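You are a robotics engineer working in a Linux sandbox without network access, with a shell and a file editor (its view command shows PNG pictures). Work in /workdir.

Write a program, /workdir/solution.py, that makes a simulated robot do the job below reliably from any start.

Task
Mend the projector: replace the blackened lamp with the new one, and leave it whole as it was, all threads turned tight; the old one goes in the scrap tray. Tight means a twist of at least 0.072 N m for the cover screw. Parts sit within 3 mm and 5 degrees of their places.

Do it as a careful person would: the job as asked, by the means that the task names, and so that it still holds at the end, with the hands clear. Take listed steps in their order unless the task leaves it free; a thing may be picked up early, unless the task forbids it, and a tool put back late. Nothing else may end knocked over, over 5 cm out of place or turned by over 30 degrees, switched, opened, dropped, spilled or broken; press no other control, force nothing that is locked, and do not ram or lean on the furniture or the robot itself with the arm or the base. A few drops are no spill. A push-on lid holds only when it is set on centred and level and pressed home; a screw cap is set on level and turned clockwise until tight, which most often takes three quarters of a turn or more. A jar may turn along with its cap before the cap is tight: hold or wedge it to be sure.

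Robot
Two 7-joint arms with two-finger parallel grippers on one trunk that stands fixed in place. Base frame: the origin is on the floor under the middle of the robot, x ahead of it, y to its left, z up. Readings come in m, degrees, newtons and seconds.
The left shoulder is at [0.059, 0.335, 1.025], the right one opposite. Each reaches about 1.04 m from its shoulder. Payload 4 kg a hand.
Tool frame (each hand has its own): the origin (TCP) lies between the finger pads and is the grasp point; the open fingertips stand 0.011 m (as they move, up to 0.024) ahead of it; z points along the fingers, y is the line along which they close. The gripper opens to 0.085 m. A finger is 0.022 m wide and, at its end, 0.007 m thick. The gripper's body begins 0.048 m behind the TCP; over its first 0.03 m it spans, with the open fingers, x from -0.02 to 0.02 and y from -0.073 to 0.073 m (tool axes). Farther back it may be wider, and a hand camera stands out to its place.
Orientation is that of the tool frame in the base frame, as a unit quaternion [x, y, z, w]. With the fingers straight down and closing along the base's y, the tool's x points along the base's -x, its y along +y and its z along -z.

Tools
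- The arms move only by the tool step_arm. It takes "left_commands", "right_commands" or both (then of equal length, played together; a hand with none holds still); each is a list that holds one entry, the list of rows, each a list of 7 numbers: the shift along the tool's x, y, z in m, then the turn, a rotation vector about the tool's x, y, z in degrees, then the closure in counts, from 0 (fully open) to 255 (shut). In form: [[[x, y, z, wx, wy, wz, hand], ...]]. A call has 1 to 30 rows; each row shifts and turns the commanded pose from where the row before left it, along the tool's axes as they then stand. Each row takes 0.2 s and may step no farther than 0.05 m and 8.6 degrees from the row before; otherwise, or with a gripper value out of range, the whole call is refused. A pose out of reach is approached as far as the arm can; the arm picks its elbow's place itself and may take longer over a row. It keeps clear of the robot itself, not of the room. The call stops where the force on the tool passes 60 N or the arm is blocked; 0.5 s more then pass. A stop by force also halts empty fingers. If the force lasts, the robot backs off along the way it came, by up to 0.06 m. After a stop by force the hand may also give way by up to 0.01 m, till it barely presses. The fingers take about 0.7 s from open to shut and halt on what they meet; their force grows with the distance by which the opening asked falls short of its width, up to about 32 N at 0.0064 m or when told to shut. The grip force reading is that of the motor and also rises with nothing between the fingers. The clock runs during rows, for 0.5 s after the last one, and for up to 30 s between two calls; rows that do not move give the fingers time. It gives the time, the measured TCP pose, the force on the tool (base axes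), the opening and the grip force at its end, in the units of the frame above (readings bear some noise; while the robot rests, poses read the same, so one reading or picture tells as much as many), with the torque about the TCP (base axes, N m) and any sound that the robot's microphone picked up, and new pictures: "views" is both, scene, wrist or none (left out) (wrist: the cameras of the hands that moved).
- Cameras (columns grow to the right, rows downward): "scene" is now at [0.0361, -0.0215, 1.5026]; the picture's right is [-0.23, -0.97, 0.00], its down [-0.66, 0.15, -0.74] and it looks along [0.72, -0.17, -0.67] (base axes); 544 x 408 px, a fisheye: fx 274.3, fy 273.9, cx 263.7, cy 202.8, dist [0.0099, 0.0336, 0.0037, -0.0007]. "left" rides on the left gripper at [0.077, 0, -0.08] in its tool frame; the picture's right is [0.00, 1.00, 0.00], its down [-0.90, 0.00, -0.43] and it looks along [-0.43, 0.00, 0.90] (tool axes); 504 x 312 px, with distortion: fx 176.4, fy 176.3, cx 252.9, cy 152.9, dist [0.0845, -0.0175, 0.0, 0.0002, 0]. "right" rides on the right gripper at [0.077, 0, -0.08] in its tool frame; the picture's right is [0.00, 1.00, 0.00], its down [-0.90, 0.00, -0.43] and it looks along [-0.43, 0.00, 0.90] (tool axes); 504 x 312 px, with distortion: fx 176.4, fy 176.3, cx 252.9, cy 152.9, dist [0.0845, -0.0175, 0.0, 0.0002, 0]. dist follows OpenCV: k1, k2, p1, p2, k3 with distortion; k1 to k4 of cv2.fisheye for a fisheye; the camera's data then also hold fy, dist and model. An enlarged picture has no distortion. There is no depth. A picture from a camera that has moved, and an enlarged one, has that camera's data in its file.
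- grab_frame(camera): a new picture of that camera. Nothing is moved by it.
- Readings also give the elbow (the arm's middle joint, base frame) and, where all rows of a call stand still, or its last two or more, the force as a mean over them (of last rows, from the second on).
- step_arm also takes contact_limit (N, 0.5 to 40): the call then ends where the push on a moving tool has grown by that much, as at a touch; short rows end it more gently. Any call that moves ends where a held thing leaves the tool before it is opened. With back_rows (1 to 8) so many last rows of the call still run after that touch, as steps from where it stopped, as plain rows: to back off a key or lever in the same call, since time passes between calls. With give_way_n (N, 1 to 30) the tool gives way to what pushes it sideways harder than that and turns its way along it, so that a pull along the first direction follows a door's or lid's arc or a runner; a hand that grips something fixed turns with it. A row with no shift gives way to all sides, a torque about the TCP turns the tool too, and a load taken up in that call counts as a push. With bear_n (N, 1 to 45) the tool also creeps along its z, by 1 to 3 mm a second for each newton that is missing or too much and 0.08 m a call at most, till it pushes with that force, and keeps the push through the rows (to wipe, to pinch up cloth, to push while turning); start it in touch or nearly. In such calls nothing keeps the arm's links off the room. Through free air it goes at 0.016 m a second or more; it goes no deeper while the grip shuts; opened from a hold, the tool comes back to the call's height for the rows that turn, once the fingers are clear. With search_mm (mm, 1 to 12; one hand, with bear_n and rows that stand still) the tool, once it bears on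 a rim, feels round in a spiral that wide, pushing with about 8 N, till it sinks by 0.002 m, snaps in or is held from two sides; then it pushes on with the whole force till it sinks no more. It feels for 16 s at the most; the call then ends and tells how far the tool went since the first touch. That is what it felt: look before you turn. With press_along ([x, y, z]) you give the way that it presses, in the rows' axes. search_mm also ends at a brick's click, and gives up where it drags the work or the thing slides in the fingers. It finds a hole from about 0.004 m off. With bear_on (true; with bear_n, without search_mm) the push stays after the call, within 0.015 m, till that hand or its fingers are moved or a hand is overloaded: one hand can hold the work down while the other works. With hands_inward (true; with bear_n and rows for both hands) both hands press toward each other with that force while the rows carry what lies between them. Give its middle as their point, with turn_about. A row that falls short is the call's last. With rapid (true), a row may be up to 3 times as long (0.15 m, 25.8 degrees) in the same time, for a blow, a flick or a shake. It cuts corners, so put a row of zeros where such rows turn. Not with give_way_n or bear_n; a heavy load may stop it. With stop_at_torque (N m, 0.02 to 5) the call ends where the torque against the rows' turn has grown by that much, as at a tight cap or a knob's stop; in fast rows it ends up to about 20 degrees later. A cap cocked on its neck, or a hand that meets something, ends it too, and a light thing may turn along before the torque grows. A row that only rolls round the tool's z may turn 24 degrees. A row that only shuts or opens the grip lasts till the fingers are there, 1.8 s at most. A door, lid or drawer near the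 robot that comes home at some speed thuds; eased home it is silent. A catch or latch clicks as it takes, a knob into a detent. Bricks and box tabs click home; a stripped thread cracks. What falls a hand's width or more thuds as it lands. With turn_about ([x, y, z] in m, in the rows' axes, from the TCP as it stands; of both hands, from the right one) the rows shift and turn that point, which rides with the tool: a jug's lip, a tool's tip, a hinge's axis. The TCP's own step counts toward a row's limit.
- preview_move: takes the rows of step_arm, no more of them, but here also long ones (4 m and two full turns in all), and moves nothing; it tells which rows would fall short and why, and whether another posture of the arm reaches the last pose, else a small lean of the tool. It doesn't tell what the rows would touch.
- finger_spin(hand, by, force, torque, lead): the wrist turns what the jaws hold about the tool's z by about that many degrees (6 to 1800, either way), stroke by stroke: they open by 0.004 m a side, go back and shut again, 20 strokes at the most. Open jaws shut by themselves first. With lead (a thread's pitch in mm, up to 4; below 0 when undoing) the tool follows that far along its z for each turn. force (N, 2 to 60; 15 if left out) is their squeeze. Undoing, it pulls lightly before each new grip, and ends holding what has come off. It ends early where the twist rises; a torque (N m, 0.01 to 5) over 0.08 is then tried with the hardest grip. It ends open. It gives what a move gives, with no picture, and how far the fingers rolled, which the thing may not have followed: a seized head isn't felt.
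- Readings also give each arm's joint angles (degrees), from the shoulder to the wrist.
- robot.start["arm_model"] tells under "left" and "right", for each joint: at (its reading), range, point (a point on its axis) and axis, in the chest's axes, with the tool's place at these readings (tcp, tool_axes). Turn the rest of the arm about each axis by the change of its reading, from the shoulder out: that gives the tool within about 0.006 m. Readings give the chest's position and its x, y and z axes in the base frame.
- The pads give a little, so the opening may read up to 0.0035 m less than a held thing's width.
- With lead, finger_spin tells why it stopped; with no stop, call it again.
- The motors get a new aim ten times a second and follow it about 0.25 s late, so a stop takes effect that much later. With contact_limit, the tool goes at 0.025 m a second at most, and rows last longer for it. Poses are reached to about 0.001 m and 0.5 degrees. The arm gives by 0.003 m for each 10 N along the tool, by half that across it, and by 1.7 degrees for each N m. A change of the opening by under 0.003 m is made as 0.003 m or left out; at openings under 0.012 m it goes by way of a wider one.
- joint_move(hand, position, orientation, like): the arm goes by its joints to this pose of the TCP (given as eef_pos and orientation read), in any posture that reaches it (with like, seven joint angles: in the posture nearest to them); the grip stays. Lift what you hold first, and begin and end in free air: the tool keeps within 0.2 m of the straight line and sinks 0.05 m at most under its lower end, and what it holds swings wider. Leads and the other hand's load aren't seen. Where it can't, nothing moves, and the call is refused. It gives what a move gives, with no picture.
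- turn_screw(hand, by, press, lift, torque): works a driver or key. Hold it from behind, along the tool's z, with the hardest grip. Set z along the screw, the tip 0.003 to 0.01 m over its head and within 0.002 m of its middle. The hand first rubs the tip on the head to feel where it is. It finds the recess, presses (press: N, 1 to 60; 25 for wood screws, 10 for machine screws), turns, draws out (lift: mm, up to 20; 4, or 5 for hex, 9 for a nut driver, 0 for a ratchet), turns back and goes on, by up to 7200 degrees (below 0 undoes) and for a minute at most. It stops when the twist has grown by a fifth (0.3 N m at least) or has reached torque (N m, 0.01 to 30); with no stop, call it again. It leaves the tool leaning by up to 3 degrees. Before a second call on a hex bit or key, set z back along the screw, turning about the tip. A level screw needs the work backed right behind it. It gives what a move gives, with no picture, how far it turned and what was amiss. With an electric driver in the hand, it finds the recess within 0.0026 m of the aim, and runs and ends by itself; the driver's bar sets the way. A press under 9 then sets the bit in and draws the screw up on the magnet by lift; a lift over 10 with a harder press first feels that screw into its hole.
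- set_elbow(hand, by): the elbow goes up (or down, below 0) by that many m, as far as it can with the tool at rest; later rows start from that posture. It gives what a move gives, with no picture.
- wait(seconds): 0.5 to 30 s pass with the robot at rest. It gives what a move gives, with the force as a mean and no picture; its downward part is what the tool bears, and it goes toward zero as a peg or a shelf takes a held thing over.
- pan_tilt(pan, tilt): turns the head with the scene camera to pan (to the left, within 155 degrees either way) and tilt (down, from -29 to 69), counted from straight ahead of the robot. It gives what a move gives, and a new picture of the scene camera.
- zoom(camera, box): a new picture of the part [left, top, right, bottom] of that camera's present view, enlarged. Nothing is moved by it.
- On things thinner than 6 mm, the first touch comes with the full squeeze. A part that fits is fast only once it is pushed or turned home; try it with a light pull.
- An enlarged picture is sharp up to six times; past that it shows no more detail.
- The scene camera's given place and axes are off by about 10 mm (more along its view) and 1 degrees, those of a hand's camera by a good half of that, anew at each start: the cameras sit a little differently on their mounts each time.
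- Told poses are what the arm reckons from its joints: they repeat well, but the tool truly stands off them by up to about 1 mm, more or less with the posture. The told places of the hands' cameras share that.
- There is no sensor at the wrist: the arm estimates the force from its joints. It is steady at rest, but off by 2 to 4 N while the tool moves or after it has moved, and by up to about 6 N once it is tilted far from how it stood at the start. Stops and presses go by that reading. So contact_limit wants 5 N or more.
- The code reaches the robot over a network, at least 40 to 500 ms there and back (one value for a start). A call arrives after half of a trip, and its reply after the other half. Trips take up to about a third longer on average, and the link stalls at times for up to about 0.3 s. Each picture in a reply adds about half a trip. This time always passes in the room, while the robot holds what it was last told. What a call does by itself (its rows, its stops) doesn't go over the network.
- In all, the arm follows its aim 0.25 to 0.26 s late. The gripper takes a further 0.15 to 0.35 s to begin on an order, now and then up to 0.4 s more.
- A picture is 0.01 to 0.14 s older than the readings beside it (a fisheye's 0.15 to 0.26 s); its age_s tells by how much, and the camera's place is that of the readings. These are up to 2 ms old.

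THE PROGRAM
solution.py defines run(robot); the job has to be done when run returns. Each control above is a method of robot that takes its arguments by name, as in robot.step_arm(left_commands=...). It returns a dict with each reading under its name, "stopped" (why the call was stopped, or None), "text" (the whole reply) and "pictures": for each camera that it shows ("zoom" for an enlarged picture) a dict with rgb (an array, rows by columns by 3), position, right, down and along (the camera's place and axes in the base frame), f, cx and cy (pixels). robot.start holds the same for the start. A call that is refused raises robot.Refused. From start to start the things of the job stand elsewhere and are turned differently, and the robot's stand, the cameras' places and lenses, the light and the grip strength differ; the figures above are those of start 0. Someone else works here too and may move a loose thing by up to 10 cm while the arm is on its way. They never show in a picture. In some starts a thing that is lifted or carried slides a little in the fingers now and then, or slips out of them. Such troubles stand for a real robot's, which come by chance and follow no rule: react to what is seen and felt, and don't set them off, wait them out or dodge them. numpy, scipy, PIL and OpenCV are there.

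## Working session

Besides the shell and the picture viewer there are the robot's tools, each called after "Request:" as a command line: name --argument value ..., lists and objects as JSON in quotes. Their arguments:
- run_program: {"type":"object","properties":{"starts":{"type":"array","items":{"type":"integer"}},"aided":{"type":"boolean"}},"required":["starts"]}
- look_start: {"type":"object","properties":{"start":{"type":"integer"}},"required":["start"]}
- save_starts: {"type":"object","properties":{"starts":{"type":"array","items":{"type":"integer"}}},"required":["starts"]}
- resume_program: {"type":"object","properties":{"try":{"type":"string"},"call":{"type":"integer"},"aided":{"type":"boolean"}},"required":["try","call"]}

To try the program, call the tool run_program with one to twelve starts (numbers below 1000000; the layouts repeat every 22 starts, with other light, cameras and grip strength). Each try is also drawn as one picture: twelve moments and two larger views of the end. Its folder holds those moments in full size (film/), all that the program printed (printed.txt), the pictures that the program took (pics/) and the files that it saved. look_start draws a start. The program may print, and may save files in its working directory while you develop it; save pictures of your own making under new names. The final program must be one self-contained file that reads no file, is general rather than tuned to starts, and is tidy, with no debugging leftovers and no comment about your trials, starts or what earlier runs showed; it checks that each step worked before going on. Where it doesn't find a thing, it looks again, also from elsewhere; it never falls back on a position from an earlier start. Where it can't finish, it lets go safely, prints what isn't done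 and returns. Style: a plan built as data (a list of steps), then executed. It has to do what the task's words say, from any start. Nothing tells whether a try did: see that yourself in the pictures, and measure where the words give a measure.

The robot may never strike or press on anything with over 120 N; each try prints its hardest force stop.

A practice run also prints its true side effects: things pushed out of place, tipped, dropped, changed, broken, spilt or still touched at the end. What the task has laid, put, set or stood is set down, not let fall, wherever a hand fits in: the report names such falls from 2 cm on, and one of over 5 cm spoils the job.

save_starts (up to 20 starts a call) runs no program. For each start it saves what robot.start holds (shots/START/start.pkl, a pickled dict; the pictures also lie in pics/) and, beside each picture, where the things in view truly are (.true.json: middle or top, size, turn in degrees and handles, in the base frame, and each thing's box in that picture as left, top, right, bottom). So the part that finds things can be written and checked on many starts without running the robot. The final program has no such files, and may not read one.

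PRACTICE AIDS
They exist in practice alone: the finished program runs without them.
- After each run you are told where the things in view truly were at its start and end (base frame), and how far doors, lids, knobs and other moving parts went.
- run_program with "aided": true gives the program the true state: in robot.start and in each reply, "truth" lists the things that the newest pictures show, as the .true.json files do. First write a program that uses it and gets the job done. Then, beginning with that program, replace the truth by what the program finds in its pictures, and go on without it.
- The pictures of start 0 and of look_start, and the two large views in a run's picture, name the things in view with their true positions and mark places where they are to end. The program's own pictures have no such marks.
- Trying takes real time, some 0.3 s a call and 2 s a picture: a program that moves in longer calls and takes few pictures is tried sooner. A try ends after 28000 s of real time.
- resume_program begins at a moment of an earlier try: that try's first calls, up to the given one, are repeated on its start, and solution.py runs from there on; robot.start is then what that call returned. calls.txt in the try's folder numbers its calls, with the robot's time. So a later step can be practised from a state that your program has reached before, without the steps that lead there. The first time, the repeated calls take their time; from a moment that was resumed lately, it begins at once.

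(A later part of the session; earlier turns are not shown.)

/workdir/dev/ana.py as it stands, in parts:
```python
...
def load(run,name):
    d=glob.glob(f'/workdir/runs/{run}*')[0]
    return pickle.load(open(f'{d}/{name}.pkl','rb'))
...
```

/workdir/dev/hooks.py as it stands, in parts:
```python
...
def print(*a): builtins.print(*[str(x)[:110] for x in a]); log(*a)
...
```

```bash
cd /workdir && cat src/50_job* src/60_plan*
```

```text
# ---------------------------------------------------------------------------------------------------- the job

LOOSEN, TIGHTEN = 1, -1  # the way a screw turns, seen from above
BIT_OFFSET = -11.5  # from a screw's slots to the heading of a hand whose driver fits them
LEADS = (10, 22, 10, 34, 10)  # round by round, the driver is set on this far short of the slots and turned into them
ENOUGH_TURN = 24  # with the driver: this frees a tight screw, and takes a snug one well past the twist asked for
STROKE, RISE_PER_STROKE, THREAD_LENGTH = 270, 0.000525, 0.0028  # with the fingers
UPRIGHT_REACH, LONGEST_SLIDE = 0.69, 0.035  # from a shoulder to a screw; of the projector on the table
EVERY_WAY = range(0, 360, 30)
# The driver's tip is rubbed over a screw's head in this spiral, in millimetres, till it drops into the recess.
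RUB = [(reach * np.cos(at), 0.6 * reach * np.sin(at), 0)
       for reach, at in zip(np.interp(range(26), (0, 16, 21, 24), (0.5, 2.2, 2.2, 0)), 0.9 * np.arange(26))]
# The driver is gripped from the side, so the hand has to swing round the screw.  It sets out from one of these
# postures: to pass on the arm's outside, on its inside, or straight ahead, with the elbow out and the wrist bent back.
GATEWAYS = [(-4, 20, 1, 89, -38, 66, -90), (35, 20, 2, 90, 37, 64, 92), (-32, 45, -94, 99, -108, -64, -54)]

# The hand comes over the screw with the entry heading, goes round to the start, and swings through the angle.
Swing = namedtuple("Swing", "merit gateway entry start angle")


class Screw:
    def __init__(self, post):
        self.hole = np.array([*np.multiply(post, MM), COVER_TOP])  # in the projector's frame
        self.slots = None  # their bearing in that frame, when last seen
        self.driven = 0  # how far the driver has turned it since the fingers last did
        self.seated = None  # how far its head is felt over the cover when it is screwed in


class Job(Bench):
    def __init__(self, robot):
        super().__init__(robot)
        self.screws = [Screw(post) for post in POSTS]
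        self.driver_home = None

    def hole_of(self, screw):
        return apply(self.projector.pose, screw.hole)

    # The steps of the plan.

    def get_ready(self):
        self.withdraw()
        for arm in self.arms:
            elsewhere = self.lookouts(arm)
            while not arm.calibrate():
                if not elsewhere:
                    raise Trouble(f"the {arm.name} camera does not show its fingers clearly")
                self.go(arm, elsewhere.pop(0))

    def survey(self):
        self.mind_the_leaflet()
        self.search(self.projector)
        self.make_way()
        self.head.calibrate(self.marks(self.projector, False), self.projector.pose)
        self.mind_the_leaflet()
        for part in (self.tray, self.driver, self.new_lamp):
            self.search(part)

    def bring_projector_near(self):
        """The fingertips can only turn a screw from straight above: slide the projector if one is too far out."""
        ways = [min(((arm.shoulder - self.hole_of(screw)) * [1, 1, 0] for arm in self.arms), key=np.linalg.norm)
                for screw in self.screws]
        way = max(ways, key=np.linalg.norm)
        pull = unit(way) * np.clip(np.linalg.norm(way) - UPRIGHT_REACH, 0, LONGEST_SLIDE)
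        goal = shifted(self.projector.pose, pull)
        room = clearance(np.array(self.projector.boxes(goal)), self.obstacles(self.projector, *self.fitted))
        if np.linalg.norm(pull) > 0.01 and room > 0.005:
            arm, hold = self.seize(self.cover, None, [])
            start = arm.pose[:3, 3]
            arm.feel_to(shifted(arm.pose, pull), 0.002, 25)
            self.note(self.projector, shifted(self.projector.pose, (arm.pose[:3, 3] - start) * [1, 1, 0]))
            arm.release(hold)
            self.confirm(arm, self.projector)

    def stand_ready(self, name):
        """See to it that the part stands upright, where a hand can take it to its seat."""
        part = getattr(self, name)
        for _ in range(4):
            self.find(part)
            upright = is_upright(part.origin if self.holder(part) else part.pose)
            if upright and self.can_carry(part, self.projector, self.seats(part)):
                return
            self.move_to_free_spot(part)
        raise Trouble(f"the {part.name} cannot be stood up within reach")

    def drive_screws(self, way):
        """Turn both screws with the driver, till their slots are seen to have gone round far enough."""
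        leads = list(LEADS)
        while True:
            self.put_driver_back()
            to_do = [screw for screw in self.screws if not self.is_driven(screw, way)]
            if not to_do:
                return
            if not leads:
                raise Trouble("the driver does not turn the screws")
            arm, lead = self.take_driver(), leads.pop(0)
            for screw in to_do:
                self.drive(arm, screw, way, lead)

    def undo_screw(self, number):
        height = 0
        for _ in range(4):
            strokes = max(round((THREAD_LENGTH - height) / RISE_PER_STROKE), 0) + 2
            height, kept_hold = self.spin(self.screws[number], LOOSEN, [STROKE] * strokes)
            if kept_hold and height > 0.85 * THREAD_LENGTH:
                return
        raise Trouble("the screw does not come up")

    def lift_cover(self):
        self.projector.give = 0  # without the cover, too little of it shows to tell its height
        try:
            self.set_aside("cover")
        except HeldFast:
            self.recover()
            for screw in self.screws:
                self.spin(screw, LOOSEN, [STROKE] * 4)
            raise

    def set_aside(self, name):
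        part = getattr(self, name)
        self.find(part)
        if self.holder(part) or level_distance(part.centre, self.projector.pose[:3, 3]) < 0.05:
            yaws = yaw_of(self.projector.pose) + np.array([0, 30, -30, 60, -60])
            self.carry(part, None, self.free_places(part, part.stances[0], yaws))

    def scrap_old_lamp(self):
        lamp, spots = self.old_lamp, [0 * X, 0.025 * X, -0.025 * X]
        self.find(lamp)
        if not self.is_in_tray(lamp):
            standing = is_upright(lamp.origin if self.holder(lamp) else lamp.pose)
            self.carry(lamp, self.tray, lamp.places(spots, lamp.stances[0 if standing else 1], ALL_ROUND))
        if not self.is_in_tray(lamp):
            raise Trouble("the blackened lamp is not in the tray")

    def fit_part(self, name):
        part = getattr(self, name)
        if part not in self.fitted:
            self.stand_ready(name)
            self.carry(part, self.projector, self.seats(part))

    def run_screw_in(self, number):
        """Spin the screw in, till it is down and the fingers slip on it."""
        screw = self.screws[number]
        for strokes in (7, 3, 3, 3):
            if self.spin(screw, TIGHTEN, [STROKE] * strokes)[0] < 0.0008:
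                before = self.slots_of(screw)
                kept_hold = self.spin(screw, TIGHTEN, [225])[1]
                if kept_hold and abs(wrapped(self.slots_of(screw) - before, 90)) < 12:
                    return
        raise Trouble("the screw does not go down")

    def withdraw(self):
        for arm in self.arms:
            self.rest(arm)
        self.at_work = None

    def put_away(self):
        self.put_driver_back()
        for arm in self.arms:
            if arm.held:
                self.move_to_free_spot(arm.held)

    def empty_hands(self):
        """The last resort: lower what is held to where it came from, or else straight down, and let go."""
        for arm in self.arms:
            if arm.held and arm.touch_down(arm.pose[2, 3] - self.table):
                self.let_go(arm)

    # The loose parts.

    def mind_the_leaflet(self):
        """Note where the leaflet stands, if there is one: it is in the way, and it has pictures of the parts."""
        self.leaflet.pose = None
        match = best(self.sight(self.leaflet, next(self.overviews())))
        if match.score > SURE_MATCH:
            self.leaflet.pose = match.pose

    def seats(self, part):
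        return [turn(yaw * Z) for yaw in ([0] if part is self.cover else ALL_ROUND)]

    def is_in_tray(self, part):
        return part.pose is not None and all(abs(apply(inverse(self.tray.pose), part.centre)) < (0.06, 0.04, 0.04))

    def move_to_free_spot(self, part):
        """Stand the part on a free spot; if no grip allows that, lay it there so that the next grip will."""
        def upright(place):
            return part.places([[*apply(place, part.middle)[:2], self.table]], part.stances[0], EVERY_WAY)

        places = self.free_places(part, part.stances[0], EVERY_WAY)
        if self.can_carry(part, None, places):
            self.carry(part, None, places)
        else:
            self.lay_on_the_way(part, upright)

    def lay_on_the_way(self, part, goals):
        """Lay the part on a free place from which a new grip can take it on; goals gives the poses to go on to."""
        onward = [(self.choose_grasp(part, place, None, goals(place)).cost, place)
                  for place in self.free_places(part, part.stances[-1], EVERY_WAY)]
        for most in (2, 4, 8, 16):
            places = [place for cost, place in onward if cost < most]
            if self.can_carry(part, None, places):
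                break
        self.carry(part, None, places)

    def take_driver(self):
        """Pick up the screwdriver; first move the new lamp away, if it stands too close for the fingers."""
        self.find(self.driver)
        self.find(self.new_lamp)
        if level_distance(self.new_lamp.centre, apply(self.driver.pose, BY_HANDLE.height * Z)) < 0.08:
            self.move_to_free_spot(self.new_lamp)
        arm = self.take(self.driver, None, [])
        if self.driver_home is None:
            self.driver_home = self.driver.origin
        return arm

    def put_driver_back(self):
        """Lay it where it was found; if it has swung in the fingers, one end may have to touch down first."""
        home = self.driver_home
        if home is not None:
            handle, across = apply(home, BY_HANDLE.height * Z), unit(np.cross(home[:3, 2], Z))
            places = [turned_about(home, handle, tilt * across) for tilt in (0, 6, -6, 12, 18)]
            self.find(self.driver)
            if not self.can_carry(self.driver, None, places):
                self.lay_on_the_way(self.driver, lambda place: places)
            self.carry(self.driver, None, places)
            self.driver_home = None

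    # The screws.

    def slots_of(self, screw):
        """Look straight down into the screw's head, and return the bearing of its slots."""
        def plan():
            return self.viewpoint(self.projector, self.projector.pose, self.hole_of(screw), 0.155, (0,))

        arm = self.approach(self.projector, plan, lambda option: option.pose).arm
        head = self.projector.pose @ frame(screw.hole + HEAD_HEIGHT * Z)
        match = locate(arm.look(head[:3, 3], 0.01), CROSS, [head @ turn(angle * Z) for angle in range(0, 90, 6)],
                       0.002, lambda pose: freedom((1, 1, 0), (0, 0, 4)))
        if match.score < 0.3:
            raise Trouble("the slots of the screw cannot be made out")
        return yaw_of(inverse(head) @ match.pose)

    def is_driven(self, screw, way):
        if way * screw.driven < ENOUGH_TURN:
            before, screw.slots = screw.slots, self.slots_of(screw)
            if before is not None:
                screw.driven += way * (wrapped(way * (screw.slots - before) - 30, 90) + 30)
        return way * screw.driven >= ENOUGH_TURN

    def spin(self, screw, way, strokes):
        """Turn the screw with the fingertips.  Returns its height over its seat, and whether they kept hold of it."""
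        def plan():
            hole, options = self.hole_of(screw), []
            for arm, tilt in product(self.arms, np.arange(0, 12, 0.5)):
                hand = pointing(arm.bearing_to(hole), tilt, 180)
                hand = shifted(hand, hole - fingertips_ahead(0) * hand[:3, 2])
                options.append(Option(arm.strain(hand) + arm.strain(shifted(hand, 0.012 * Z)) + 5 * tilt, arm, hand))
            return cheapest(options, "no hand reaches the screw")

        def feel(pose):
            """The height at which the shut fingertips touch something near the pose."""
            arm.open_to(0)
            arm.move(shifted(pose, 0.013 * Z))
            if not arm.touch_down(0.025):
                raise Trouble("the cover is not where it was seen")
            touched = arm.pose[2, 3]
            arm.move(shifted(pose, 0.013 * Z))
            return touched

        _, arm, hand, _ = self.approach(self.projector, plan, lambda at: at.arm.drawn_in(shifted(at.pose, 0.035 * Z)))
        top = feel(shifted(hand, 0.021 * unit(apply(self.projector.pose, COVER_TOP * Z) - self.hole_of(screw))))
        arm.move(shifted(hand, 0.013 * Z))
        if screw.seated is None:
            screw.seated = feel(hand) - top
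        screw.slots, screw.driven = None, 0
        over_cover = 0.0009 - 0.005 * np.hypot(*hand[:2, 2])
        grasp = shifted(hand, (top + over_cover - hand[2, 3]) * Z) @ turn(way * STROKE / 2 * Z)
        arm.open_to(0.017)
        arm.roll_to(grasp, way)
        arm.feel_to(shifted(grasp, MM * Z), 0.002)
        arm.settle(grasp)
        for angle in strokes:
            arm.open_to(0)
            if arm.opening > 0.003:
                arm.roll_to(grasp @ turn(-way * angle * Z), -way)
            kept_hold = arm.opening > 0.003
            arm.open_to(0.017)
            arm.roll_to(grasp, way)
            if not kept_hold:
                break
        arm.move(shifted(grasp, 0.012 * Z))
        arm.roll_to(hand, -way)
        height = feel(hand) - top - screw.seated
        arm.move(arm.drawn_in(shifted(hand, 0.035 * Z)))
        arm.open_to(FULL_OPENING)
        return height, kept_hold

    def driver_over(self, arm, screw, heading, lift):
        """The pose of a hand with that heading whose driver stands upright, that far over the screw."""
        hand = pointing(heading, 68)
        hand = turn(swing_between(hand[:3, :3] @ arm.grip[:3, 2], Z)) @ hand
        return shifted(hand, self.hole_of(screw) + (HEAD_HEIGHT + lift) * Z - apply(hand, arm.grip[:3, 3]))

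    def short_of_cover(self, arm, heading):
        """The pose in which a hand with that heading has a good look at the cover."""
        hand = pointing(heading, 35)
        eye = apply(self.projector.pose, COVER_TOP * Z) - 0.2 * hand[:3, 2]
        return shifted(hand, eye - apply(hand, arm.mount[:3, 3]))

    def swing_room(self, arm, screw, gateway, entry):
        """The headings that the hand can go round to from the entry, in rising order, and the joints at each."""
        def is_clear(heading):
            hand = self.driver_over(arm, screw, heading, 0)
            boxes = apply(hand, [shape.box for shape in HAND])
            return (arm.side * apply(hand, -WRIST_TO_TCP * Z)[1] > -0.15 and arm.posture(hand).reach < 0.72
                    and clearance(boxes, obstacles) > 0.002)

        obstacles, lookout, room = self.obstacles(), self.short_of_cover(arm, entry), {}
        way_in = line(arm.chain.pose(gateway), lookout, 0.02)
        way_in += line(lookout, self.driver_over(arm, screw, entry, 0), 0.01)
        course = arm.chain.course(gateway, way_in, 5)
        for step in (-3, 3) if len(course) == len(way_in) else ():
            headings = list(takewhile(is_clear, entry + step * np.arange(40)))
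            poses = (self.driver_over(arm, screw, heading, 0) for heading in headings)
            room.update(zip(headings, arm.chain.course(course[-1], poses, 5)))
        return np.array(sorted(room)), np.array([room[heading] for heading in sorted(room)])

    def best_swing(self, arm, screw, way, lead):
        """The swing that takes the driver into the slots and farthest on, with the least haste in the joints."""
        radial, swings = arm.bearing_to(self.hole_of(screw)), []
        aligned = radial + wrapped(yaw_of(self.projector.pose) + screw.slots + BIT_OFFSET - radial, 90)
        for gateway, offset in product(GATEWAYS, (0, -25, 25)):
            pose = arm.chain.pose(gateway)
            entry = radial + bearing(pose[:3, 2]) - arm.bearing_to(pose[:3, 3]) + offset
            headings, joints = self.swing_room(arm, screw, gateway, entry)
            for fits in aligned + np.array([-90, 0, 90]) if len(headings) else ():
                start, end = np.clip([fits - way * lead, fits + way * min(45, 65 - lead)], *headings[[0, -1]])
                if way * (fits - start) > -3 and way * (end - fits) > 8:
                    haste = abs(np.diff(joints[abs(2 * headings - start - end) < abs(end - start) + 6], axis=0)).max()
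                    merit = way * (end - fits) + min(way * (fits - start), 10) - haste - 0.02 * abs(start - entry)
                    swings.append(Swing(merit, gateway, entry, start, end - start))
        if not swings:
            raise Trouble("there is no room to swing the driver round the screw")
        return max(swings, key=lambda swing: swing.merit)

    def drive(self, arm, screw, way, lead):
        """Set the upright driver on the screw, rub its tip into the recess, and swing the hand round it."""
        def go_round(heading):
            arm.play(arm.rows(arc(arm.pose, self.hole_of(screw), wrapped(heading - bearing(arm.pose[:3, 2])), 5)))

        arm.check_grip()
        _, gateway, entry, start, angle = self.best_swing(arm, screw, way, lead)
        expected, lookout = self.projector.pose, self.short_of_cover(arm, entry)
        arm.turn_joints(gateway)
        arm.move(lookout)
        self.confirm(arm, self.projector)
        if not (is_near(expected, self.projector.pose, 0.012, 10) and arm.is_at(lookout, 0.02, 6)):
            raise Trouble("the projector is not where it was seen")
        arm.move(self.driver_over(arm, screw, entry, 0.025))
        try:
            go_round(start)
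            arm.check_grip()
            arm.move(self.driver_over(arm, screw, start, 0.008))
            arm.settle(self.driver_over(arm, screw, start, 0.004))
            pressing = arm.pressing(6)
            arm.touch_down(0.01, 5)
            tip = apply(arm.pose, arm.grip[:3, 3])
            rub = [shifted(arm.pose, MM * apply(turn(start * Z), at)) for at in RUB]
            arm.play(arm.still() * 2 + arm.rows(rub), **pressing)
            swing = arc(arm.pose, tip, angle, 2.5)
            arm.play(arm.rows(swing[:len(arm.chain.course(arm.joints, swing, 2))]), **pressing)
            arm.play(arm.rows(arc(arm.pose, tip, -way * 5, 2.5)))
        finally:
            arm.feel_to(shifted(arm.pose, 0.012 * Z), 0.002, 30)
            arm.move(shifted(arm.pose, 0.02 * Z))
            go_round(entry)
            arm.move(lookout)


# ---------------------------------------------------------------------------------------------------- the plan

Step = namedtuple("Step", "task action arguments")
ATTEMPTS = 4

PLAN = [
    Step("set up the hand cameras", Job.get_ready, ()),
    Step("find the projector, the scrap tray, the screwdriver and the new lamp", Job.survey, ()),
    Step("slide the projector within reach", Job.bring_projector_near, ()),
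    Step("stand the new lamp within reach", Job.stand_ready, ("new_lamp",)),
    Step("break the cover screws loose", Job.drive_screws, (LOOSEN,)),
    Step("undo the first screw", Job.undo_screw, (0,)),
    Step("undo the second screw", Job.undo_screw, (1,)),
    Step("take the cover off", Job.lift_cover, ()),
    Step("take the heat shield off", Job.set_aside, ("shield",)),
    Step("put the blackened lamp in the scrap tray", Job.scrap_old_lamp, ()),
    Step("fit the new lamp", Job.fit_part, ("new_lamp",)),
    Step("put the heat shield back", Job.fit_part, ("shield",)),
    Step("put the cover back", Job.fit_part, ("cover",)),
    Step("run the first screw in", Job.run_screw_in, (0,)),
    Step("run the second screw in", Job.run_screw_in, (1,)),
    Step("tighten the cover screws", Job.drive_screws, (TIGHTEN,)),
    Step("take the hands clear", Job.withdraw, ()),
]

RETREAT = [
    Step("lift the hands", Job.recover, ()),
    Step("put away what is held", Job.put_away, ()),
    Step("empty the hands", Job.empty_hands, ()),
    Step("take the hands clear", Job.withdraw, ()),
]


def perform(job, step, refused):
    """Carry the step out, beginning it anew after a mishap, and tell whether it got done."""
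    trouble = None
    for _ in range(ATTEMPTS):
        try:
            if trouble:
                job.recover()
            step.action(job, *step.arguments)
            return True
        except (Trouble, refused) as mishap:
            trouble = mishap
    print(f"Could not {step.task}: {trouble}.")
    return False


def run(robot):
    job = Job(robot)
    for number, step in enumerate(PLAN):
        if not perform(job, step, robot.Refused):
            for measure in RETREAT:
                perform(job, measure, robot.Refused)
            print("Not done: " + "; ".join(left.task for left in PLAN[number:-1]) + ".")
            return
    print("The projector is mended.")
```

```bash
cd /workdir && cat build.sh resume.sh smoke.sh lg.sh; cat dev/hooks.py; cat dev/off.py; cat dev/b4.py; ls dev
```

```text
#!/bin/bash
# ./build.sh final | ./build.sh dev ['extra python']
cd /workdir; cat src/*.py > solution.py
if [ "$1" = dev ]; then cat dev/hooks.py >> solution.py; echo -e "$2" >> solution.py; fi
python3 -m py_compile solution.py && wc -l solution.py
#!/bin/bash
# resume.sh SNAPFILE 'extra python' : dev build that restores the snapshot
cd /workdir; b=$(python3 -c "import zlib,base64,sys;print(base64.b64encode(zlib.compress(open('$1','rb').read())).decode())")
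n=$(basename $1 | sed -E 's/snap_0?([0-9]+)_.*/\1/'); case $n in snap*) n=99;; esac
./build.sh dev "RESUME='$b'\nKEEP=lambda i:i>=$n\n$2"
#!/bin/bash
mkdir -p /tmp/smoke; cd /tmp/smoke; rm -f *; python3 -m pyflakes /workdir/solution.py 2>/dev/null | grep -i undefined; python3 - <<'PY'
import runpy,pickle
class R:
    start=pickle.load(open('/workdir/shots/0/start.pkl','rb'))
    class Refused(Exception): pass
    def __getattr__(s,n):
        def f(**k): raise SystemExit('smoke ok: first call '+n)
        return f
runpy.run_path('/workdir/solution.py')['run'](R())
PY
#!/bin/bash
# lg.sh RUN START FROMPATTERN [grep -v pattern] [head]
sed -n "/$3/,\$p" /workdir/runs/$1_start$2/log.txt | grep -Ev "${4:-sightings}" | sed -E 's/ stopped in row ([0-9]+) \((left|right) hand\): the force on the tool.*/ TOUCH \1/; s/  +/ /g' | cut -c1-${W:-190} | head -${5:-60}


# ======== DEV HOOKS
import builtins, time, os, traceback
from PIL import Image
np.set_printoptions(precision=4,suppress=True,linewidth=200)
T0=time.time(); STATE={'t':0,'truth':{},'n':0,'calls':0,'last':{}}
def log(*a):
    with open('log.txt','a') as f: builtins.print('%5.0f c%d'%(STATE['t'],STATE['calls']),*a,file=f)
def print(*a): builtins.print(*[str(x)[:110] for x in a]); log(*a)
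class Proxy:
    def __init__(s,r): s.r=r; s.start=r.start; s.Refused=r.Refused
    def __getattr__(s,n):
        f=getattr(s.r,n)
        def g(**k):
            try: r=f(**k)
            except s.Refused as e: log('    REFUSED',n,str(e)[:150]); raise
            STATE['calls']+=1; STATE['t']=r.get('t',STATE['t'])
            if 't' in r and 'left_eef_pos' in r: STATE['last']=r
            if r.get('truth'):
                STATE['truth']={}
                for t in r['truth']:
                    if 'centre' in t: STATE['truth'].setdefault(t['name'],[]).append(t)
            if n=='step_arm':
                h='left' if 'left_commands' in k else 'right'
                ex=' | '.join(l for l in r['text'].split('\n') if not l.startswith(('left_','right_','t:','chest','head','right joints','left joints','stopped')))
                o={a:b for a,b in k.items() if 'commands' not in a and a!='press_along'}
                if VERBOSE or STATE.get('more',0)>0 or r['stopped'] or ex.strip() or 'bear_n' in k:
                    log('   ',h,len(k[h+'_commands'][0]),o,r[h+'_eef_pos'],'F',r[h+'_contact_force'],'T',r[h+'_ft_torque'][2],'w',r[h+'_gripper_width'],'g',r[h+'_grip_force'],'j',[round(a) for a in r[h+'_joint angles']],(r['stopped'] or '')[:70],ex[:200])
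            if n=='step_arm': STATE['more']=2 if 'bear_n' in k and len(k[h+'_commands'][0])>10 else STATE.get('more',0)-1
            if n=='joint_move': log('    JOINT_MOVE',r[k['hand']+'_joint angles'])
            if n=='set_elbow': log('    ELBOW',STATE['j'][k['hand']],r[k['hand']+'_joint angles'],r['stopped'])
            if 'left_joint angles' in r: STATE['j']={h:r[h+'_joint angles'] for h in('left','right')}
            if n=='preview_move': log('    preview',r['text'][:120])
            if n=='zoom': STATE['pic']=r['pictures']['zoom']
            return r
        return g
VERBOSE=False
TN={'projector':('projector',(-.0595,0,.0028)),'new lamp':('lamp',(0,0,.0285)),'blackened lamp':('blackened lamp',(0,0,.0285)),'scrap tray':('scrap tray',(0,0,.0125)),'screwdriver':('stubby screwdriver',(-.0028,0,.0477)),'heat shield':('heat shield',(0,0,.033)),'cover':('lamp cover',(0,0,.0358))}
def versus(part,pose):
    if pose is None or part.name not in TN: return ''
    n,c=TN[part.name]; t=STATE['truth'].get(n)
    if not t: return 'no truth'
    t=t[0]; return 'err %s yaw %.1f/%s tilt %.1f/%s'%(((apply(pose,c)-t['centre'])*1000).round(1),wrapped(yaw_of(pose)),t['yaw'],angle_between(pose[:3,2],Z),t['tilt'])
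def keep(view,shapes,pose,tag):
    im=view.raw.copy(); STATE['n']+=1
    if pose is not None:
        for t,_,px,n in outline(view,shapes,pose,5):
            for u in px:
                if abs(u)<3000: cv2.circle(im,(int(round(u.real)),int(round(u.imag))),0,(0,255,0),-1)
    n='v%03d_%s'%(STATE['n'],tag.replace(' ','')); Image.fromarray(im).save(n+'.jpg',quality=90)
    import pickle; pickle.dump(dict(pic=view.pic,hand=view.hand,camera=view.camera,pose=pose,truth=STATE['truth']),open(n+'.pkl','wb')); return n[:4]
_vi=View.__init__
def vi(s,p,h,m): _vi(s,p,h,m); s.raw=p['rgb']; s.pic=p; STATE['view']=s
View.__init__=vi
_loc=locate
def locate(view,shapes,*a):
    m=_loc(view,shapes,*a); STATE['loc']=(view,shapes,m); return m
_fit=fit
def fit(views,*a,**k):
    m=_fit(views,*a,**k); STATE.setdefault('fits',[]).append(m.score); return m
def wrap(cls,name,after=None,before=None):
    f=getattr(cls,name)
    def g(s,*a,**k):
        if before: before(s,*a)
        r=f(s,*a,**k)
        if after: after(s,r,*a)
        return r
    setattr(cls,name,g)
def a_ex(s,m,arm,part,guess,*a):
    v,sh,_=STATE['loc']; log('  examine',arm.name,part.name,keep(v,sh,m.pose,part.name),'score %.2f'%m.score,m.pose[:3,3],'d %.2f'%distance(v.eye,m.pose[:3,3]),versus(part,m.pose))
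wrap(Bench,'examine',a_ex)
def b_cg(arm): STATE['grip']=arm.grip; STATE['fits']=[]
def a_cg(arm,r):
    v=STATE['view']; D=inverse(STATE['grip'])@arm.grip; p=arm.held
    log('  grip',p.name,keep(v,p.shapes,v.hand@arm.grip,'grip'),'sc %.2f'%max(STATE['fits']),'moved',((arm.grip-STATE['grip'])[:3,3]*1000).round(1),'turn',turn_of(arm.grip@inverse(STATE['grip'])).round(1),'w',arm.opening,'new',versus(p,v.hand@arm.grip))
wrap(Arm,'check_grip',a_cg,b_cg)
wrap(Head,'calibrate',lambda s,r,sh,p:log('  head',keep(STATE['view'],[],None,'head'),(s.mount[:3,3]*1000).round(1),turn_of(s.mount).round(2),'%.2f'%STATE['fits'][-1]))
wrap(Bench,'check_seat',lambda s,r,arm,part:log('  seat',part.name,keep(STATE['view'],part.shapes,part.pose,'seat'),np.round(STATE['fits'][-3:],2),versus(part,part.pose)))
wrap(Job,'best_swing',lambda s,r,arm,screw,way,lead:log('  swing',arm.name,s.screws.index(screw),'radial %.0f'%arm.bearing_to(s.hole_of(screw)),'gate',GATEWAYS.index(r.gateway),'merit %.0f entry %.0f start %.0f angle %.0f'%(r.merit,r.entry,r.start,r.angle),'w',arm.opening,'tilt %.0f'%angle_between(s.driver_over(arm,screw,0,0)[:3,2],-Z)))
wrap(Arm,'calibrate',lambda s,r:log('  mount',s.name,((inverse(CAMERA_MOUNT)@s.mount)[:3,3]*1000).round(1),turn_of(inverse(CAMERA_MOUNT)@s.mount).round(2),'%.2f'%STATE['fits'][-1]))
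_si=sightings
def sightings(views,part,*a):
    t=time.time(); r=_si(views,part,*a); log('  sightings',part.name,'%.1fs'%(time.time()-t),keep(views[-1],part.shapes,r[0].pose if r else None,'wide'),[(round(m.score,2),apply(m.pose,part.middle).round(3).tolist()) for m in r[:3]],versus(part,r[0].pose) if r else ''); return r
def hand(arm,p): return '%s %s tilt %.0f posture %s'%(arm.name,p[:3,3],angle_between(p[:3,2],-Z),np.round(arm.posture(p),3))
_ap=Bench.approach
def ap(s,thing,plan,look):
    def p():
        o=plan(); log('  plan',thing.name,'cost %.1f'%o.cost,hand(o.arm,o.pose if not o.arm.held else o.pose@inverse(o.arm.grip))); return o
    return _ap(s,thing,p,look)
Bench.approach=ap
wrap(Bench,'take',lambda s,arm,part,*a:log('  taken',part.name,'w',arm.opening,'g',STATE['last'][arm.name+'_grip_force'],'j',STATE['last'][arm.name+'_joint angles']))
wrap(Bench,'free_places',lambda s,r,part,*a:log('  spots',keep(STATE['view'],[],None,'spots'),len(r),list(dict.fromkeys(tuple(apply(p,part.middle)[:2].round(2).tolist()) for p in r))))
wrap(Bench,'push_home',lambda s,r,arm,home,p:log('  home',((arm.pose@arm.grip-home)[:3,3]*1000).round(1)),lambda s,arm,home,p:log('  touched',((arm.pose@arm.grip-home)[:3,3]*1000).round(1),hand(arm,arm.pose)))
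def tscrew(job,screw):
    h=job.hole_of(screw); return [(t['yaw'],t['tilt'],t['foot_top_z'][1],((np.array(t['centre'])-h)[:2]*1000).round(1).tolist()) for t in STATE['truth'].get('cover screw',[]) if distance(t['centre'][:2],h[:2])<.02]
def a_sl(s,r,screw):
    v,sh,m=STATE['loc']; log('  slots',s.screws.index(screw),keep(v,sh,m.pose,'slots'),'score %.2f'%m.score,'bearing %.1f'%((r+yaw_of(s.projector.pose))%90),'off',((m.pose[:2,3]-s.hole_of(screw)[:2])*1000).round(1),'true',[t[0]%90 for t in tscrew(s,screw)],tscrew(s,screw))
wrap(Job,'slots_of',a_sl)
wrap(Job,'spin',lambda s,r,screw,way,st:log('  spin',s.screws.index(screw),way,len(st),'height %.1f hold %s seated %.1f'%(r[0]*1000,r[1],screw.seated*1000)))
import pickle,base64,zlib
PARTS=['projector','leaflet','tray','driver','new_lamp','old_lamp','shield','cover']
class Pk(pickle.Pickler):
    def persistent_id(s,o):
        j=STATE['job']
        if o is j.arms[0].robot: return 'robot'
        for n in PARTS:
            if o is getattr(j,n): return n
        for i,a in enumerate(j.arms):
            if o is a: return 'arm%d'%i
        for n in('BY_BULB','BY_BASE','BY_SLEEVE','BY_SIDES','BY_HANDLE','BY_HANDLE_ANYHOW'):
            if o is globals()[n]: return n
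def snapshot(job,name):
    import io
    d=dict(job={k:v for k,v in vars(job).items() if k not in PARTS+['arms','parts','screws','head']},head=job.head.mount,screws=[vars(s) for s in job.screws],
      arms=[{k:({a:b for a,b in v.items() if a!='rgb'} if k=='lens' else v) for k,v in vars(a).items() if k!='chain'} for a in job.arms],
      parts={n:{k:v for k,v in vars(getattr(job,n)).items() if k in('pose','origin','lost_at','give')} for n in PARTS},calls=STATE['calls'])
    f=io.BytesIO(); Pk(f).dump(d); open('snap_%s_c%d.pkl'%(name,STATE['calls']),'wb').write(f.getvalue())
def restore(job,blob):
    import io
    class U(pickle.Unpickler):
        def persistent_load(s,n): return job.arms[0].robot if n=='robot' else job.arms[int(n[3])] if n.startswith('arm') else globals()[n] if n.startswith('BY_') else getattr(job,n)
    d=U(io.BytesIO(blob)).load(); vars(job).update(d['job']); job.head.mount=d['head']
    for s,v in zip(job.screws,d['screws']): vars(s).update(v)
    for a,v in zip(job.arms,d['arms']): vars(a).update(v)
    for n,v in d['parts'].items(): vars(getattr(job,n)).update(v)
    STATE['calls']=d['calls']
MODEL={'arm_model': {'left': {'at': [-12.52, 21.29, -35.29, 82.82, 12.2, 79.58, 156.92], 'range': [[-175.0, 175.0], [-126.0, 126.0], [-175.0, 175.0], [2.0, 145.0], [-175.0, 175.0], [-117.0, 117.0], [-175.0, 175.0]], 'point': [[0.06, 0.33, -0.1284], [0.0588, 0.3352, 0.0], [0.132, 0.358, 0.196], [0.2043, 0.3688, 0.3934], [0.3908, 0.2824, 0.3577], [0.4866, 0.2414, 0.3389], [0.4869, 0.2407, 0.1715]], 'axis': [[0.0, 0.0, -1.0], [-0.2168, 0.9762, 0.0], [0.3544, 0.0787, 0.9318], [0.3486, 0.9135, -0.2098], [0.9052, -0.3862, -0.1775], [0.3921, 0.9199, -0.0019], [0.0024, -0.003, -1.0]], 'slides': [False, False, False, False, False, False, False], 'tcp': [0.4873, 0.2403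, 0.0294], 'tool_axes': [[-1.0, 0.0001, -0.0024], [0.0001, 1.0, -0.0031], [0.0024, -0.003, -1.0]]}, 'right': {'at': [1.68, 16.34, -32.42, 79.4, 8.65, 86.79, 146.54], 'range': [[-175.0, 175.0], [-126.0, 126.0], [-175.0, 175.0], [2.0, 145.0], [-175.0, 175.0], [-117.0, 117.0], [-175.0, 175.0]], 'point': [[0.06, -0.33, -0.1284], [0.0602, -0.3354, 0.0], [0.1195, -0.34, 0.2019], [0.1752, -0.333, 0.4047], [0.3452, -0.2127, 0.3938], [0.4333, -0.1542, 0.3878], [0.433, -0.154, 0.2203]], 'axis': [[0.0, 0.0, 1.0], [-0.0293, 0.9996, 0.0], [-0.2811, -0.0082, -0.9596], [-0.5389, 0.8287, 0.1508], [-0.8322, -0.5516, 0.0569], [-0.5524, 0.8336, 0.0006], [0.001, 0.0, 1.0]], 'slides': [False, False, False, False, False, False, False], 'tcp': [0.4329, -0.154, 0.0783], 'tool_axes': [[-1.0, -0.0014, 0.001], [-0.0014, 1.0, 0.0], [-0.001, 0.0, -1.0]]}}}
RESUME=None; EXPERIMENT=None
_ji=Job.__init__
def ji(s,robot):
    if RESUME:
        r=robot.pan_tilt(pan=0,tilt=45); r.update(MODEL); r['pictures'].update(left=None,right=None); robot.start=r
    _ji(s,robot); STATE['job']=s
    if RESUME:
        restore(s,zlib.decompress(base64.b64decode(RESUME))); STATE['calls']+=1
        for a in s.arms: a.read(r)
Job.__init__=ji
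_run=run
def run(robot):
    global PLAN
    def mk(i,st):
        def act(job,*a):
            log('STEP',i,st.task,'real %.0f'%(time.time()-T0)); snapshot(job,'%02d'%i)
            try: getattr(job,st.action.__name__)(*a)
            except (Trouble,robot.Refused) as e: log('TROUBLE',e,[f.name for f in traceback.extract_tb(e.__traceback__) if f.name!='g'][1:]); snapshot(job,'trouble'); raise
        return st._replace(action=act)
    PLAN=[mk(i,s) for i,s in enumerate(PLAN) if KEEP(i)]
    try:
        _run(Proxy(robot))
        if EXPERIMENT: EXPERIMENT(STATE['job'])
    except Exception as e: log(traceback.format_exc()); builtins.print('CRASH',repr(e)[:100])
    log('END real %.0f'%(time.time()-T0))
KEEP=lambda i:True
import sys,glob,pickle,time
for f in sorted(glob.glob('/workdir/src/[0123]*.py')): exec(compile(open(f).read(),f,'exec'))
from PIL import Image
np.set_printoptions(precision=4,suppress=True,linewidth=160)
def LV(f):
    d=pickle.load(open(f,'rb')); v=View(d['pic'],d['hand'],inverse(d['hand'])@d['camera']); v.raw=d['pic']['rgb']; v.pose=d['pose']; v.truth=d['truth']; v.name=f.split('runs/')[1][:-4]; v.in_the_way=[(fingers(0.085),v.hand)]; return v
def draw(v,shapes,pose,k=1):
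    im=cv2.resize(v.raw,None,fx=k,fy=k,interpolation=cv2.INTER_CUBIC)
    for t,_,px,n in outline(v,shapes,pose,5):
        for u in px:
            if abs(u)<3000: cv2.circle(im,(int(round((u.real+.5)*k-.5)),int(round((u.imag+.5)*k-.5))),0 if k==1 else 1,(0,255,0),-1)
    return im
def crop(v,im,pose,mid,r,k):
    c=(v.project(apply(pose,mid))+.5)*k; r=int(r); im=cv2.copyMakeBorder(im,r,r,r,r,cv2.BORDER_CONSTANT); return im[int(c.imag):int(c.imag)+2*r,int(c.real):int(c.real)+2*r]
def mont(ims,n,name='m'):
    h=max(i.shape[0] for i in ims); w=max(i.shape[1] for i in ims); M=np.zeros((h*((len(ims)+n-1)//n),w*n,3),np.uint8)
    for i,im in enumerate(ims): M[h*(i//n):h*(i//n)+im.shape[0],w*(i%n):w*(i%n)+im.shape[1]]=im
    Image.fromarray(M).save(f'/workdir/pics/{name}.png')
def true_lamp(v,name='lamp'):
    t=v.truth.get(name)
    if not t: return None
    t=t[0]
    if t['tilt']<10: return frame(np.array(t['centre'])-.0285*Z)
def tune(make,g,views,poses,slack,steps=(.6,.3,.15)):
    g=np.array(g,float)
    def sc(g,poses):
        t=0
        for v,P in zip(views,poses):
            for tint,_,px,n in outline(v,make(g),P,2):
                ok=v.shows(px,2); s=agreement(pick_up_pixels(v.slope(tint,1.2),px),n,tint)[ok]; t+=np.sqrt(np.maximum(s,0)).mean()*ok.sum()**.5 if ok.any() else 0
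        return t
    for st in steps:
        poses=[fit([v],make(g),P,slack).pose for v,P in zip(views,poses)]; b=sc(g,poses)
        for _ in range(3):
          for i in range(len(g)):
            for d in(st,-st):
                h=g.copy(); h[i]+=d; s=sc(h,poses)
                if s>b: b,g=s,h; break
    return g,poses
exec(open('/workdir/dev/off.py').read())
def make(g):
    x0,x1,x2,x3,y,R,r,Rs,rs,h=g
    return [s for x,a,b in((x0,R,r),(x1,R,r),(x2,Rs,rs),(x3,Rs,rs)) for s in(lathe([(0,a),(h,a)],ANY,(x,y)),lathe([(h,b)],DARK,(x,y)))]+[block((-135,135),(-130,130),[0],ANY)]
g=[-87,-17,45,90,85,14,8.5,8,2.7,12]
views=[];poses=[]
for f in sorted(glob.glob('/workdir/runs/0[45]*/v*_screwdriver.pkl')+glob.glob('/workdir/runs/0[45]*/v*_newlamp.pkl')+glob.glob('/workdir/runs/0[45]*/v*_cover.pkl')+glob.glob('/workdir/runs/0[45]*/v*_heatshield.pkl')):
    v=LV(f); b=v.truth.get('projector board')
    if not b: continue
    Bp=frame([*b[0]['centre'][:2],0.748])@turn(b[0]['yaw']*Z)
    px=v.project(apply(Bp,MM*np.array([[-17,85,12],[45,85,12],[90,85,12]])))
    if v.shows(px,14).all() and v.scale(apply(Bp,[.045,.085,0]))>1200:
        m=fit([v],make(g),Bp,freedom((3,3,1),(0,0,1)))
        if m.score>.5: views.append(v); poses.append(m.pose)
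print(len(views)); k=np.argsort([-v.scale(apply(P,[.045,.085,0])) for v,P in zip(views,poses)])[:14]; views=[views[i] for i in k]; poses=[poses[i] for i in k]
g,poses=tune(make,g,views,poses,freedom((3,3,1),(0,0,1)),(1,.4,.15)); print(g)
print([round(score(v,make(g),P),2) for v,P in zip(views,poses)])
mont([crop(v,draw(v,make(g),P,3),P,[.045,.085,.012],250,3)[100:400] for v,P in zip(views[:6],poses)],3)
ana.py
b1.py
b2.py
b3.py
b4.py
ba.py
base.py
cal0.npy
cal028.pkl
e1.py
e10.py
e11.py
e12.py
e13.py
e14.py
e15.py
e16.py
e17.py
e18.py
e19.py
e2.py
e20.py
e21.py
e3.py
e4.py
e5.py
e6.py
e7.py
e8.py
e9.py
ed.py
fing.npz
fing.py
g1.py
g2.py
h1.py
h2.py
h3.py
hd.py
hd2.py
hd3.py
hooks.py
kin.py
lay.pkl
mod.py
off.py
s1.py
t1.py
t2.py
t3.py
t4.py
t5.py
td.py
tour.py
w1.py
w2.py
x1.py
x2.py
x3.py
x4.py
x5.py
x6.py
x7.py
x8.py
x9.py
y1.py
y2.py
y3.py
z1.py
z2.py
z3.py
z4.py
z5.py
z6.py
z8.py
```

```bash
cd /workdir && ls runs | tail -15; ls runs/050_start0 | head -30; cat dev/x9.py; cat dev/tour.py; cat dev/b2.py; python3 -c "
import pickle
L=pickle.load(open('dev/lay.pkl','rb'))
print(type(L)); 
for k,v in L[0].items(): print(k,v)
"
```

```text
049_start6
049_start7
049_start9
050_start0
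050_start10
050_start11
050_start14
050_start15
050_start16
050_start17
050_start20
050_start4
050_start6
050_start7
050_start9
calls.txt
film
film.png
log.txt
pics
printed.txt
snap_00_c0.pkl
snap_01_c8.pkl
snap_02_c60.pkl
snap_04_c60.pkl
snap_05_c167.pkl
snap_06_c222.pkl
solution.py
v001_wide.jpg
v001_wide.pkl
v002_wide.jpg
v002_wide.pkl
v003_projector.jpg
v003_projector.pkl
v004_projector.jpg
v004_projector.pkl
v005_head.jpg
v005_head.pkl
v006_wide.jpg
v006_wide.pkl
v007_wide.jpg
v007_wide.pkl
v008_scraptray.jpg
v008_scraptray.pkl
v009_scraptray.jpg
KEEP=lambda i:i in (0,1,2,4,5,6)
def tstate(arm):
    arm.look(apply(STATE['job'].projector.pose,COVER_TOP*Z),0.06); T=STATE['truth']
    g=lambda n:[(t['centre'],t['yaw'],t['tilt']) for t in T.get(n,[])]
    d=dict(p=g('projector'),c=g('lamp cover'),s=g('cover screw'))
    c=d['c'][0]; P=frame(c[0])@turn(c[1]*Z)
    d['ok']=len(d['s'])==2 and all(t[2]<15 and min(level_distance(apply(P,[x*MM,y*MM,0]),t[0]) for x,y in POSTS)<0.003 for t in d['s'])
    return d
def EXPERIMENT(s):
    s.projector.give=0; rng=np.random.default_rng(2)
    arm=s.take(s.cover,s.projector,s.seats(s.cover)); hand=lambda pl,h:shifted(pl@inverse(arm.grip),h*Z)
    seat=s.projector.pose; need=True
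    for k in range(36):
        if need or k%6==0:
            arm.check_grip(); arm.move(hand(seat,HOVER)); up=hand(seat,HOVER+0.05)
            arm.move(arm.drawn_in(shifted(up,-0.084*unit(up[:3,0]*[1,1,0])))); s.confirm(arm,s.projector); seat=s.projector.pose
            arm.move(hand(seat,HOVER)); arm.check_grip(); arm.move(hand(seat,HOVER)); arm.feel_to(hand(seat,0.022))
        else: arm.check_grip()
        off=rng.normal(0,[.4,.4,.3]); pl=seat@frame([off[0]*MM,off[1]*MM,0])@turn(off[2]*Z)
        h0=(0.0065,0.008,0.0075)[k%3]
        arm.settle(hand(pl,0.014)); arm.feel_to(hand(pl,h0),MM,6); arm.settle(hand(pl,h0))
        up=tstate(arm); h=arm.height_over(seat); e=inverse(seat)@arm.pose@arm.grip
        if not up['ok']: log('TD POPPED BEFORE',up); break
        arm.held=None; arm.open_to(0.07); now=tstate(arm)
        log('TD','ABC'[k%3],np.append(e[:2,3]*1000,yaw_of(e)).round(1),False,'h %.1f'%(h*1000),'F',STATE['last'][arm.name+'_contact_force'],'KICK' if now['p']!=up['p'] else '',now,'was',up)
        if not now['ok']: log('TD POPPED'); break
        need=now['p']!=up['p'] or now['c'][0][0][2]>0.8445
        arm.settle(hand(seat,now['c'][0][0][2]-0.843)); arm.open_to(0); arm.held=s.cover
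        for _ in range(3):
            if not arm.feel_to(hand(seat,0.018),0.002,25): break
            log('TD held')
        if not tstate(arm)['ok']: log('TD POPPED AT LIFT'); break
    if arm.held: arm.touch_down(0.03); s.let_go(arm)
exec(open('/workdir/dev/off.py').read())
exec(compile(open('/workdir/src/40_bench.py').read(),'b','exec')); exec(compile(open('/workdir/src/50_job.py').read(),'j','exec'))
class Fake:
    start=pickle.load(open('/workdir/shots/0/start.pkl','rb'))
def load_tour(f):
    T=pickle.load(open(f,'rb'))
    for t in T:
        vs=[]
        for d in t['views']:
            v=View(d['pic'],d['hand'],inverse(d['hand'])@d['camera']); v.raw=d['pic']['rgb']; v.in_the_way=[(fingers(0.085),v.hand)]; vs.append(v)
        t['views']=vs
    truth={}
    for t in T: truth.update(t['truth'])
    return T,truth
def true_proj(truth):
    c=truth['lamp cover'][0]; return frame([*c['centre'][:2],.8072])@turn(c['yaw']*Z)
def load_snap(f):
    import io
    job=Job(Fake); PARTS=['projector','leaflet','tray','driver','new_lamp','old_lamp','shield','cover']
    class U(pickle.Unpickler):
        def persistent_load(s,n): return Fake if n=='robot' else job.arms[int(n[3])] if n.startswith('arm') else globals()[n] if n.startswith('BY_') else getattr(job,n)
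    d=U(open(f,'rb')).load(); vars(job).update(d['job']); job.head.mount=d['head']
    for s,v in zip(job.screws,d['screws']): vars(s).update(v)
    for a,v in zip(job.arms,d['arms']): vars(a).update(v)
    for n,v in d['parts'].items(): vars(getattr(job,n)).update(v)
    return job
exec(open('/workdir/dev/tour.py').read())
import json,re
job=Job(Fake)
def truth(n):
    T={}
    for f in glob.glob('/workdir/shots/%d/pics/*.true.json'%n):
        d=json.load(open(f)); d=d if isinstance(d,list) else d['things']
        for t in d:
            if 'centre' in t: T[t['name']]=t
    for f in sorted(glob.glob('/workdir/runs/0[45]*_start%d/v0[01]*.pkl'%n)):
        for k,v in pickle.load(open(f,'rb'))['truth'].items(): T.setdefault(k,v[0])
    return T
LAY={}
for n in range(22):
    T=truth(n); b=T['projector board']; c=T['lamp cover']; LAY[n]=T
    Bp=frame([*b['centre'][:2],.76])@turn(b['yaw']*Z); Cp=frame([*c['centre'][:2],.8835])@turn(c['yaw']*Z)
    holders=[apply(Bp,[x*MM,.085,0]) for x in(45,90)]; holes=[apply(Cp,[x*MM,y*MM,0]) for x,y in POSTS]
    def cost(arm,p,lean,rise):
        o=[]
        for h in range(0,360,15):
            H=pointing(h,lean,180); H=shifted(H,p-0.024*H[:3,2]); 
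            if (arm.side*apply(H,[s.box for s in HAND])[...,1]).min()<-.26: continue
            o.append(arm.strain(H)+arm.strain(shifted(H,rise*Z)))
        return min(o+[np.inf])
    res=[]
    for arm in job.arms:
        ok=[l for l in range(0,50,5) if max([cost(arm,p,l,.04) for p in holders+holes])<2]
        res.append(arm.name+str(ok))
    lamp=apply(inverse(Bp),T['lamp']['centre'])[:2]*1000
    drv=apply(inverse(Bp),T['stubby screwdriver']['centre'])[:2]*1000
    print(n,holders[0][:2].round(2),holders[1][:2].round(2),'lamp',lamp.round(),'drv',drv.round(),round(wrapped(T['stubby screwdriver']['yaw']-b['yaw'])),*res)
pickle.dump(LAY,open('/workdir/dev/lay.pkl','wb'))
<class 'dict'>
projector {'name': 'projector', 'centre': [0.638, 0.055, 0.81], 'size': [0.239, 0.12, 0.14], 'yaw': -82.0, 'tilt': 0, 'foot_top_z': [0.74, 0.88], 'box': [101, 145, 222, 214]}
lamp {'name': 'lamp', 'centre': [0.787, -0.163, 0.776], 'size': [0.025, 0.025, 0.057], 'yaw': 168.0, 'tilt': 0, 'foot_top_z': [0.748, 0.805], 'box': [81, 226, 101, 239]}
lamp cover {'name': 'lamp cover', 'centre': [0.646, -0.004, 0.843], 'size': [0.1, 0.054, 0.082], 'yaw': -82.0, 'tilt': 0, 'foot_top_z': [0.802, 0.883], 'box': [75, 175, 157, 230]}
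cover screw {'name': 'cover screw', 'centre': [0.626, 0.03, 0.882], 'size': [0.009, 0.009, 0.01], 'yaw': -82.0, 'tilt': 0, 'foot_top_z': [0.877, 0.887], 'box': [125, 204, 132, 209]}
scrap tray {'name': 'scrap tray', 'centre': [0.707, 0.282, 0.752], 'size': [0.14, 0.1, 0.025], 'yaw': -72.0, 'tilt': 0, 'foot_top_z': [0.74, 0.765], 'box': [237, 169, 299, 216]}
stubby screwdriver {'name': 'stubby screwdriver', 'centre': [0.673, -0.19, 0.764], 'size': [0.095, 0.036, 0.033], 'yaw': -84.0, 'tilt': 0, 'foot_top_z': [0.748, 0.781], 'handles': [[0.67, -0.164, 0.764]], 'box': [52, 178, 95, 195]}
projector board {'name': 'projector board', 'centre': [0.675, -0.25, 0.75], 'size': [0.27, 0.26, 0.02], 'yaw': -84.0, 'tilt': 0, 'foot_top_z': [0.74, 0.76], 'box': [-16, 126, 109, 230]}
projector leaflet {'name': 'projector leaflet', 'centre': [0.964, -0.013, 0.873], 'size': [0.42, 0.193, 0.265], 'yaw': -83.0, 'tilt': 0, 'foot_top_z': [0.74, 1.005]}
heat shield {'name': 'heat shield', 'centre': [0.645, -0.004, 0.84], 'size': [0.039, 0.039, 0.066], 'yaw': -136.0, 'tilt': 0, 'foot_top_z': [0.807, 0.873]}
blackened lamp {'name': 'blackened lamp', 'centre': [0.707, 0.283, 0.772], 'size': [0.025, 0.025, 0.057], 'yaw': -73.0, 'tilt': 0, 'foot_top_z': [0.744, 0.801]}
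```

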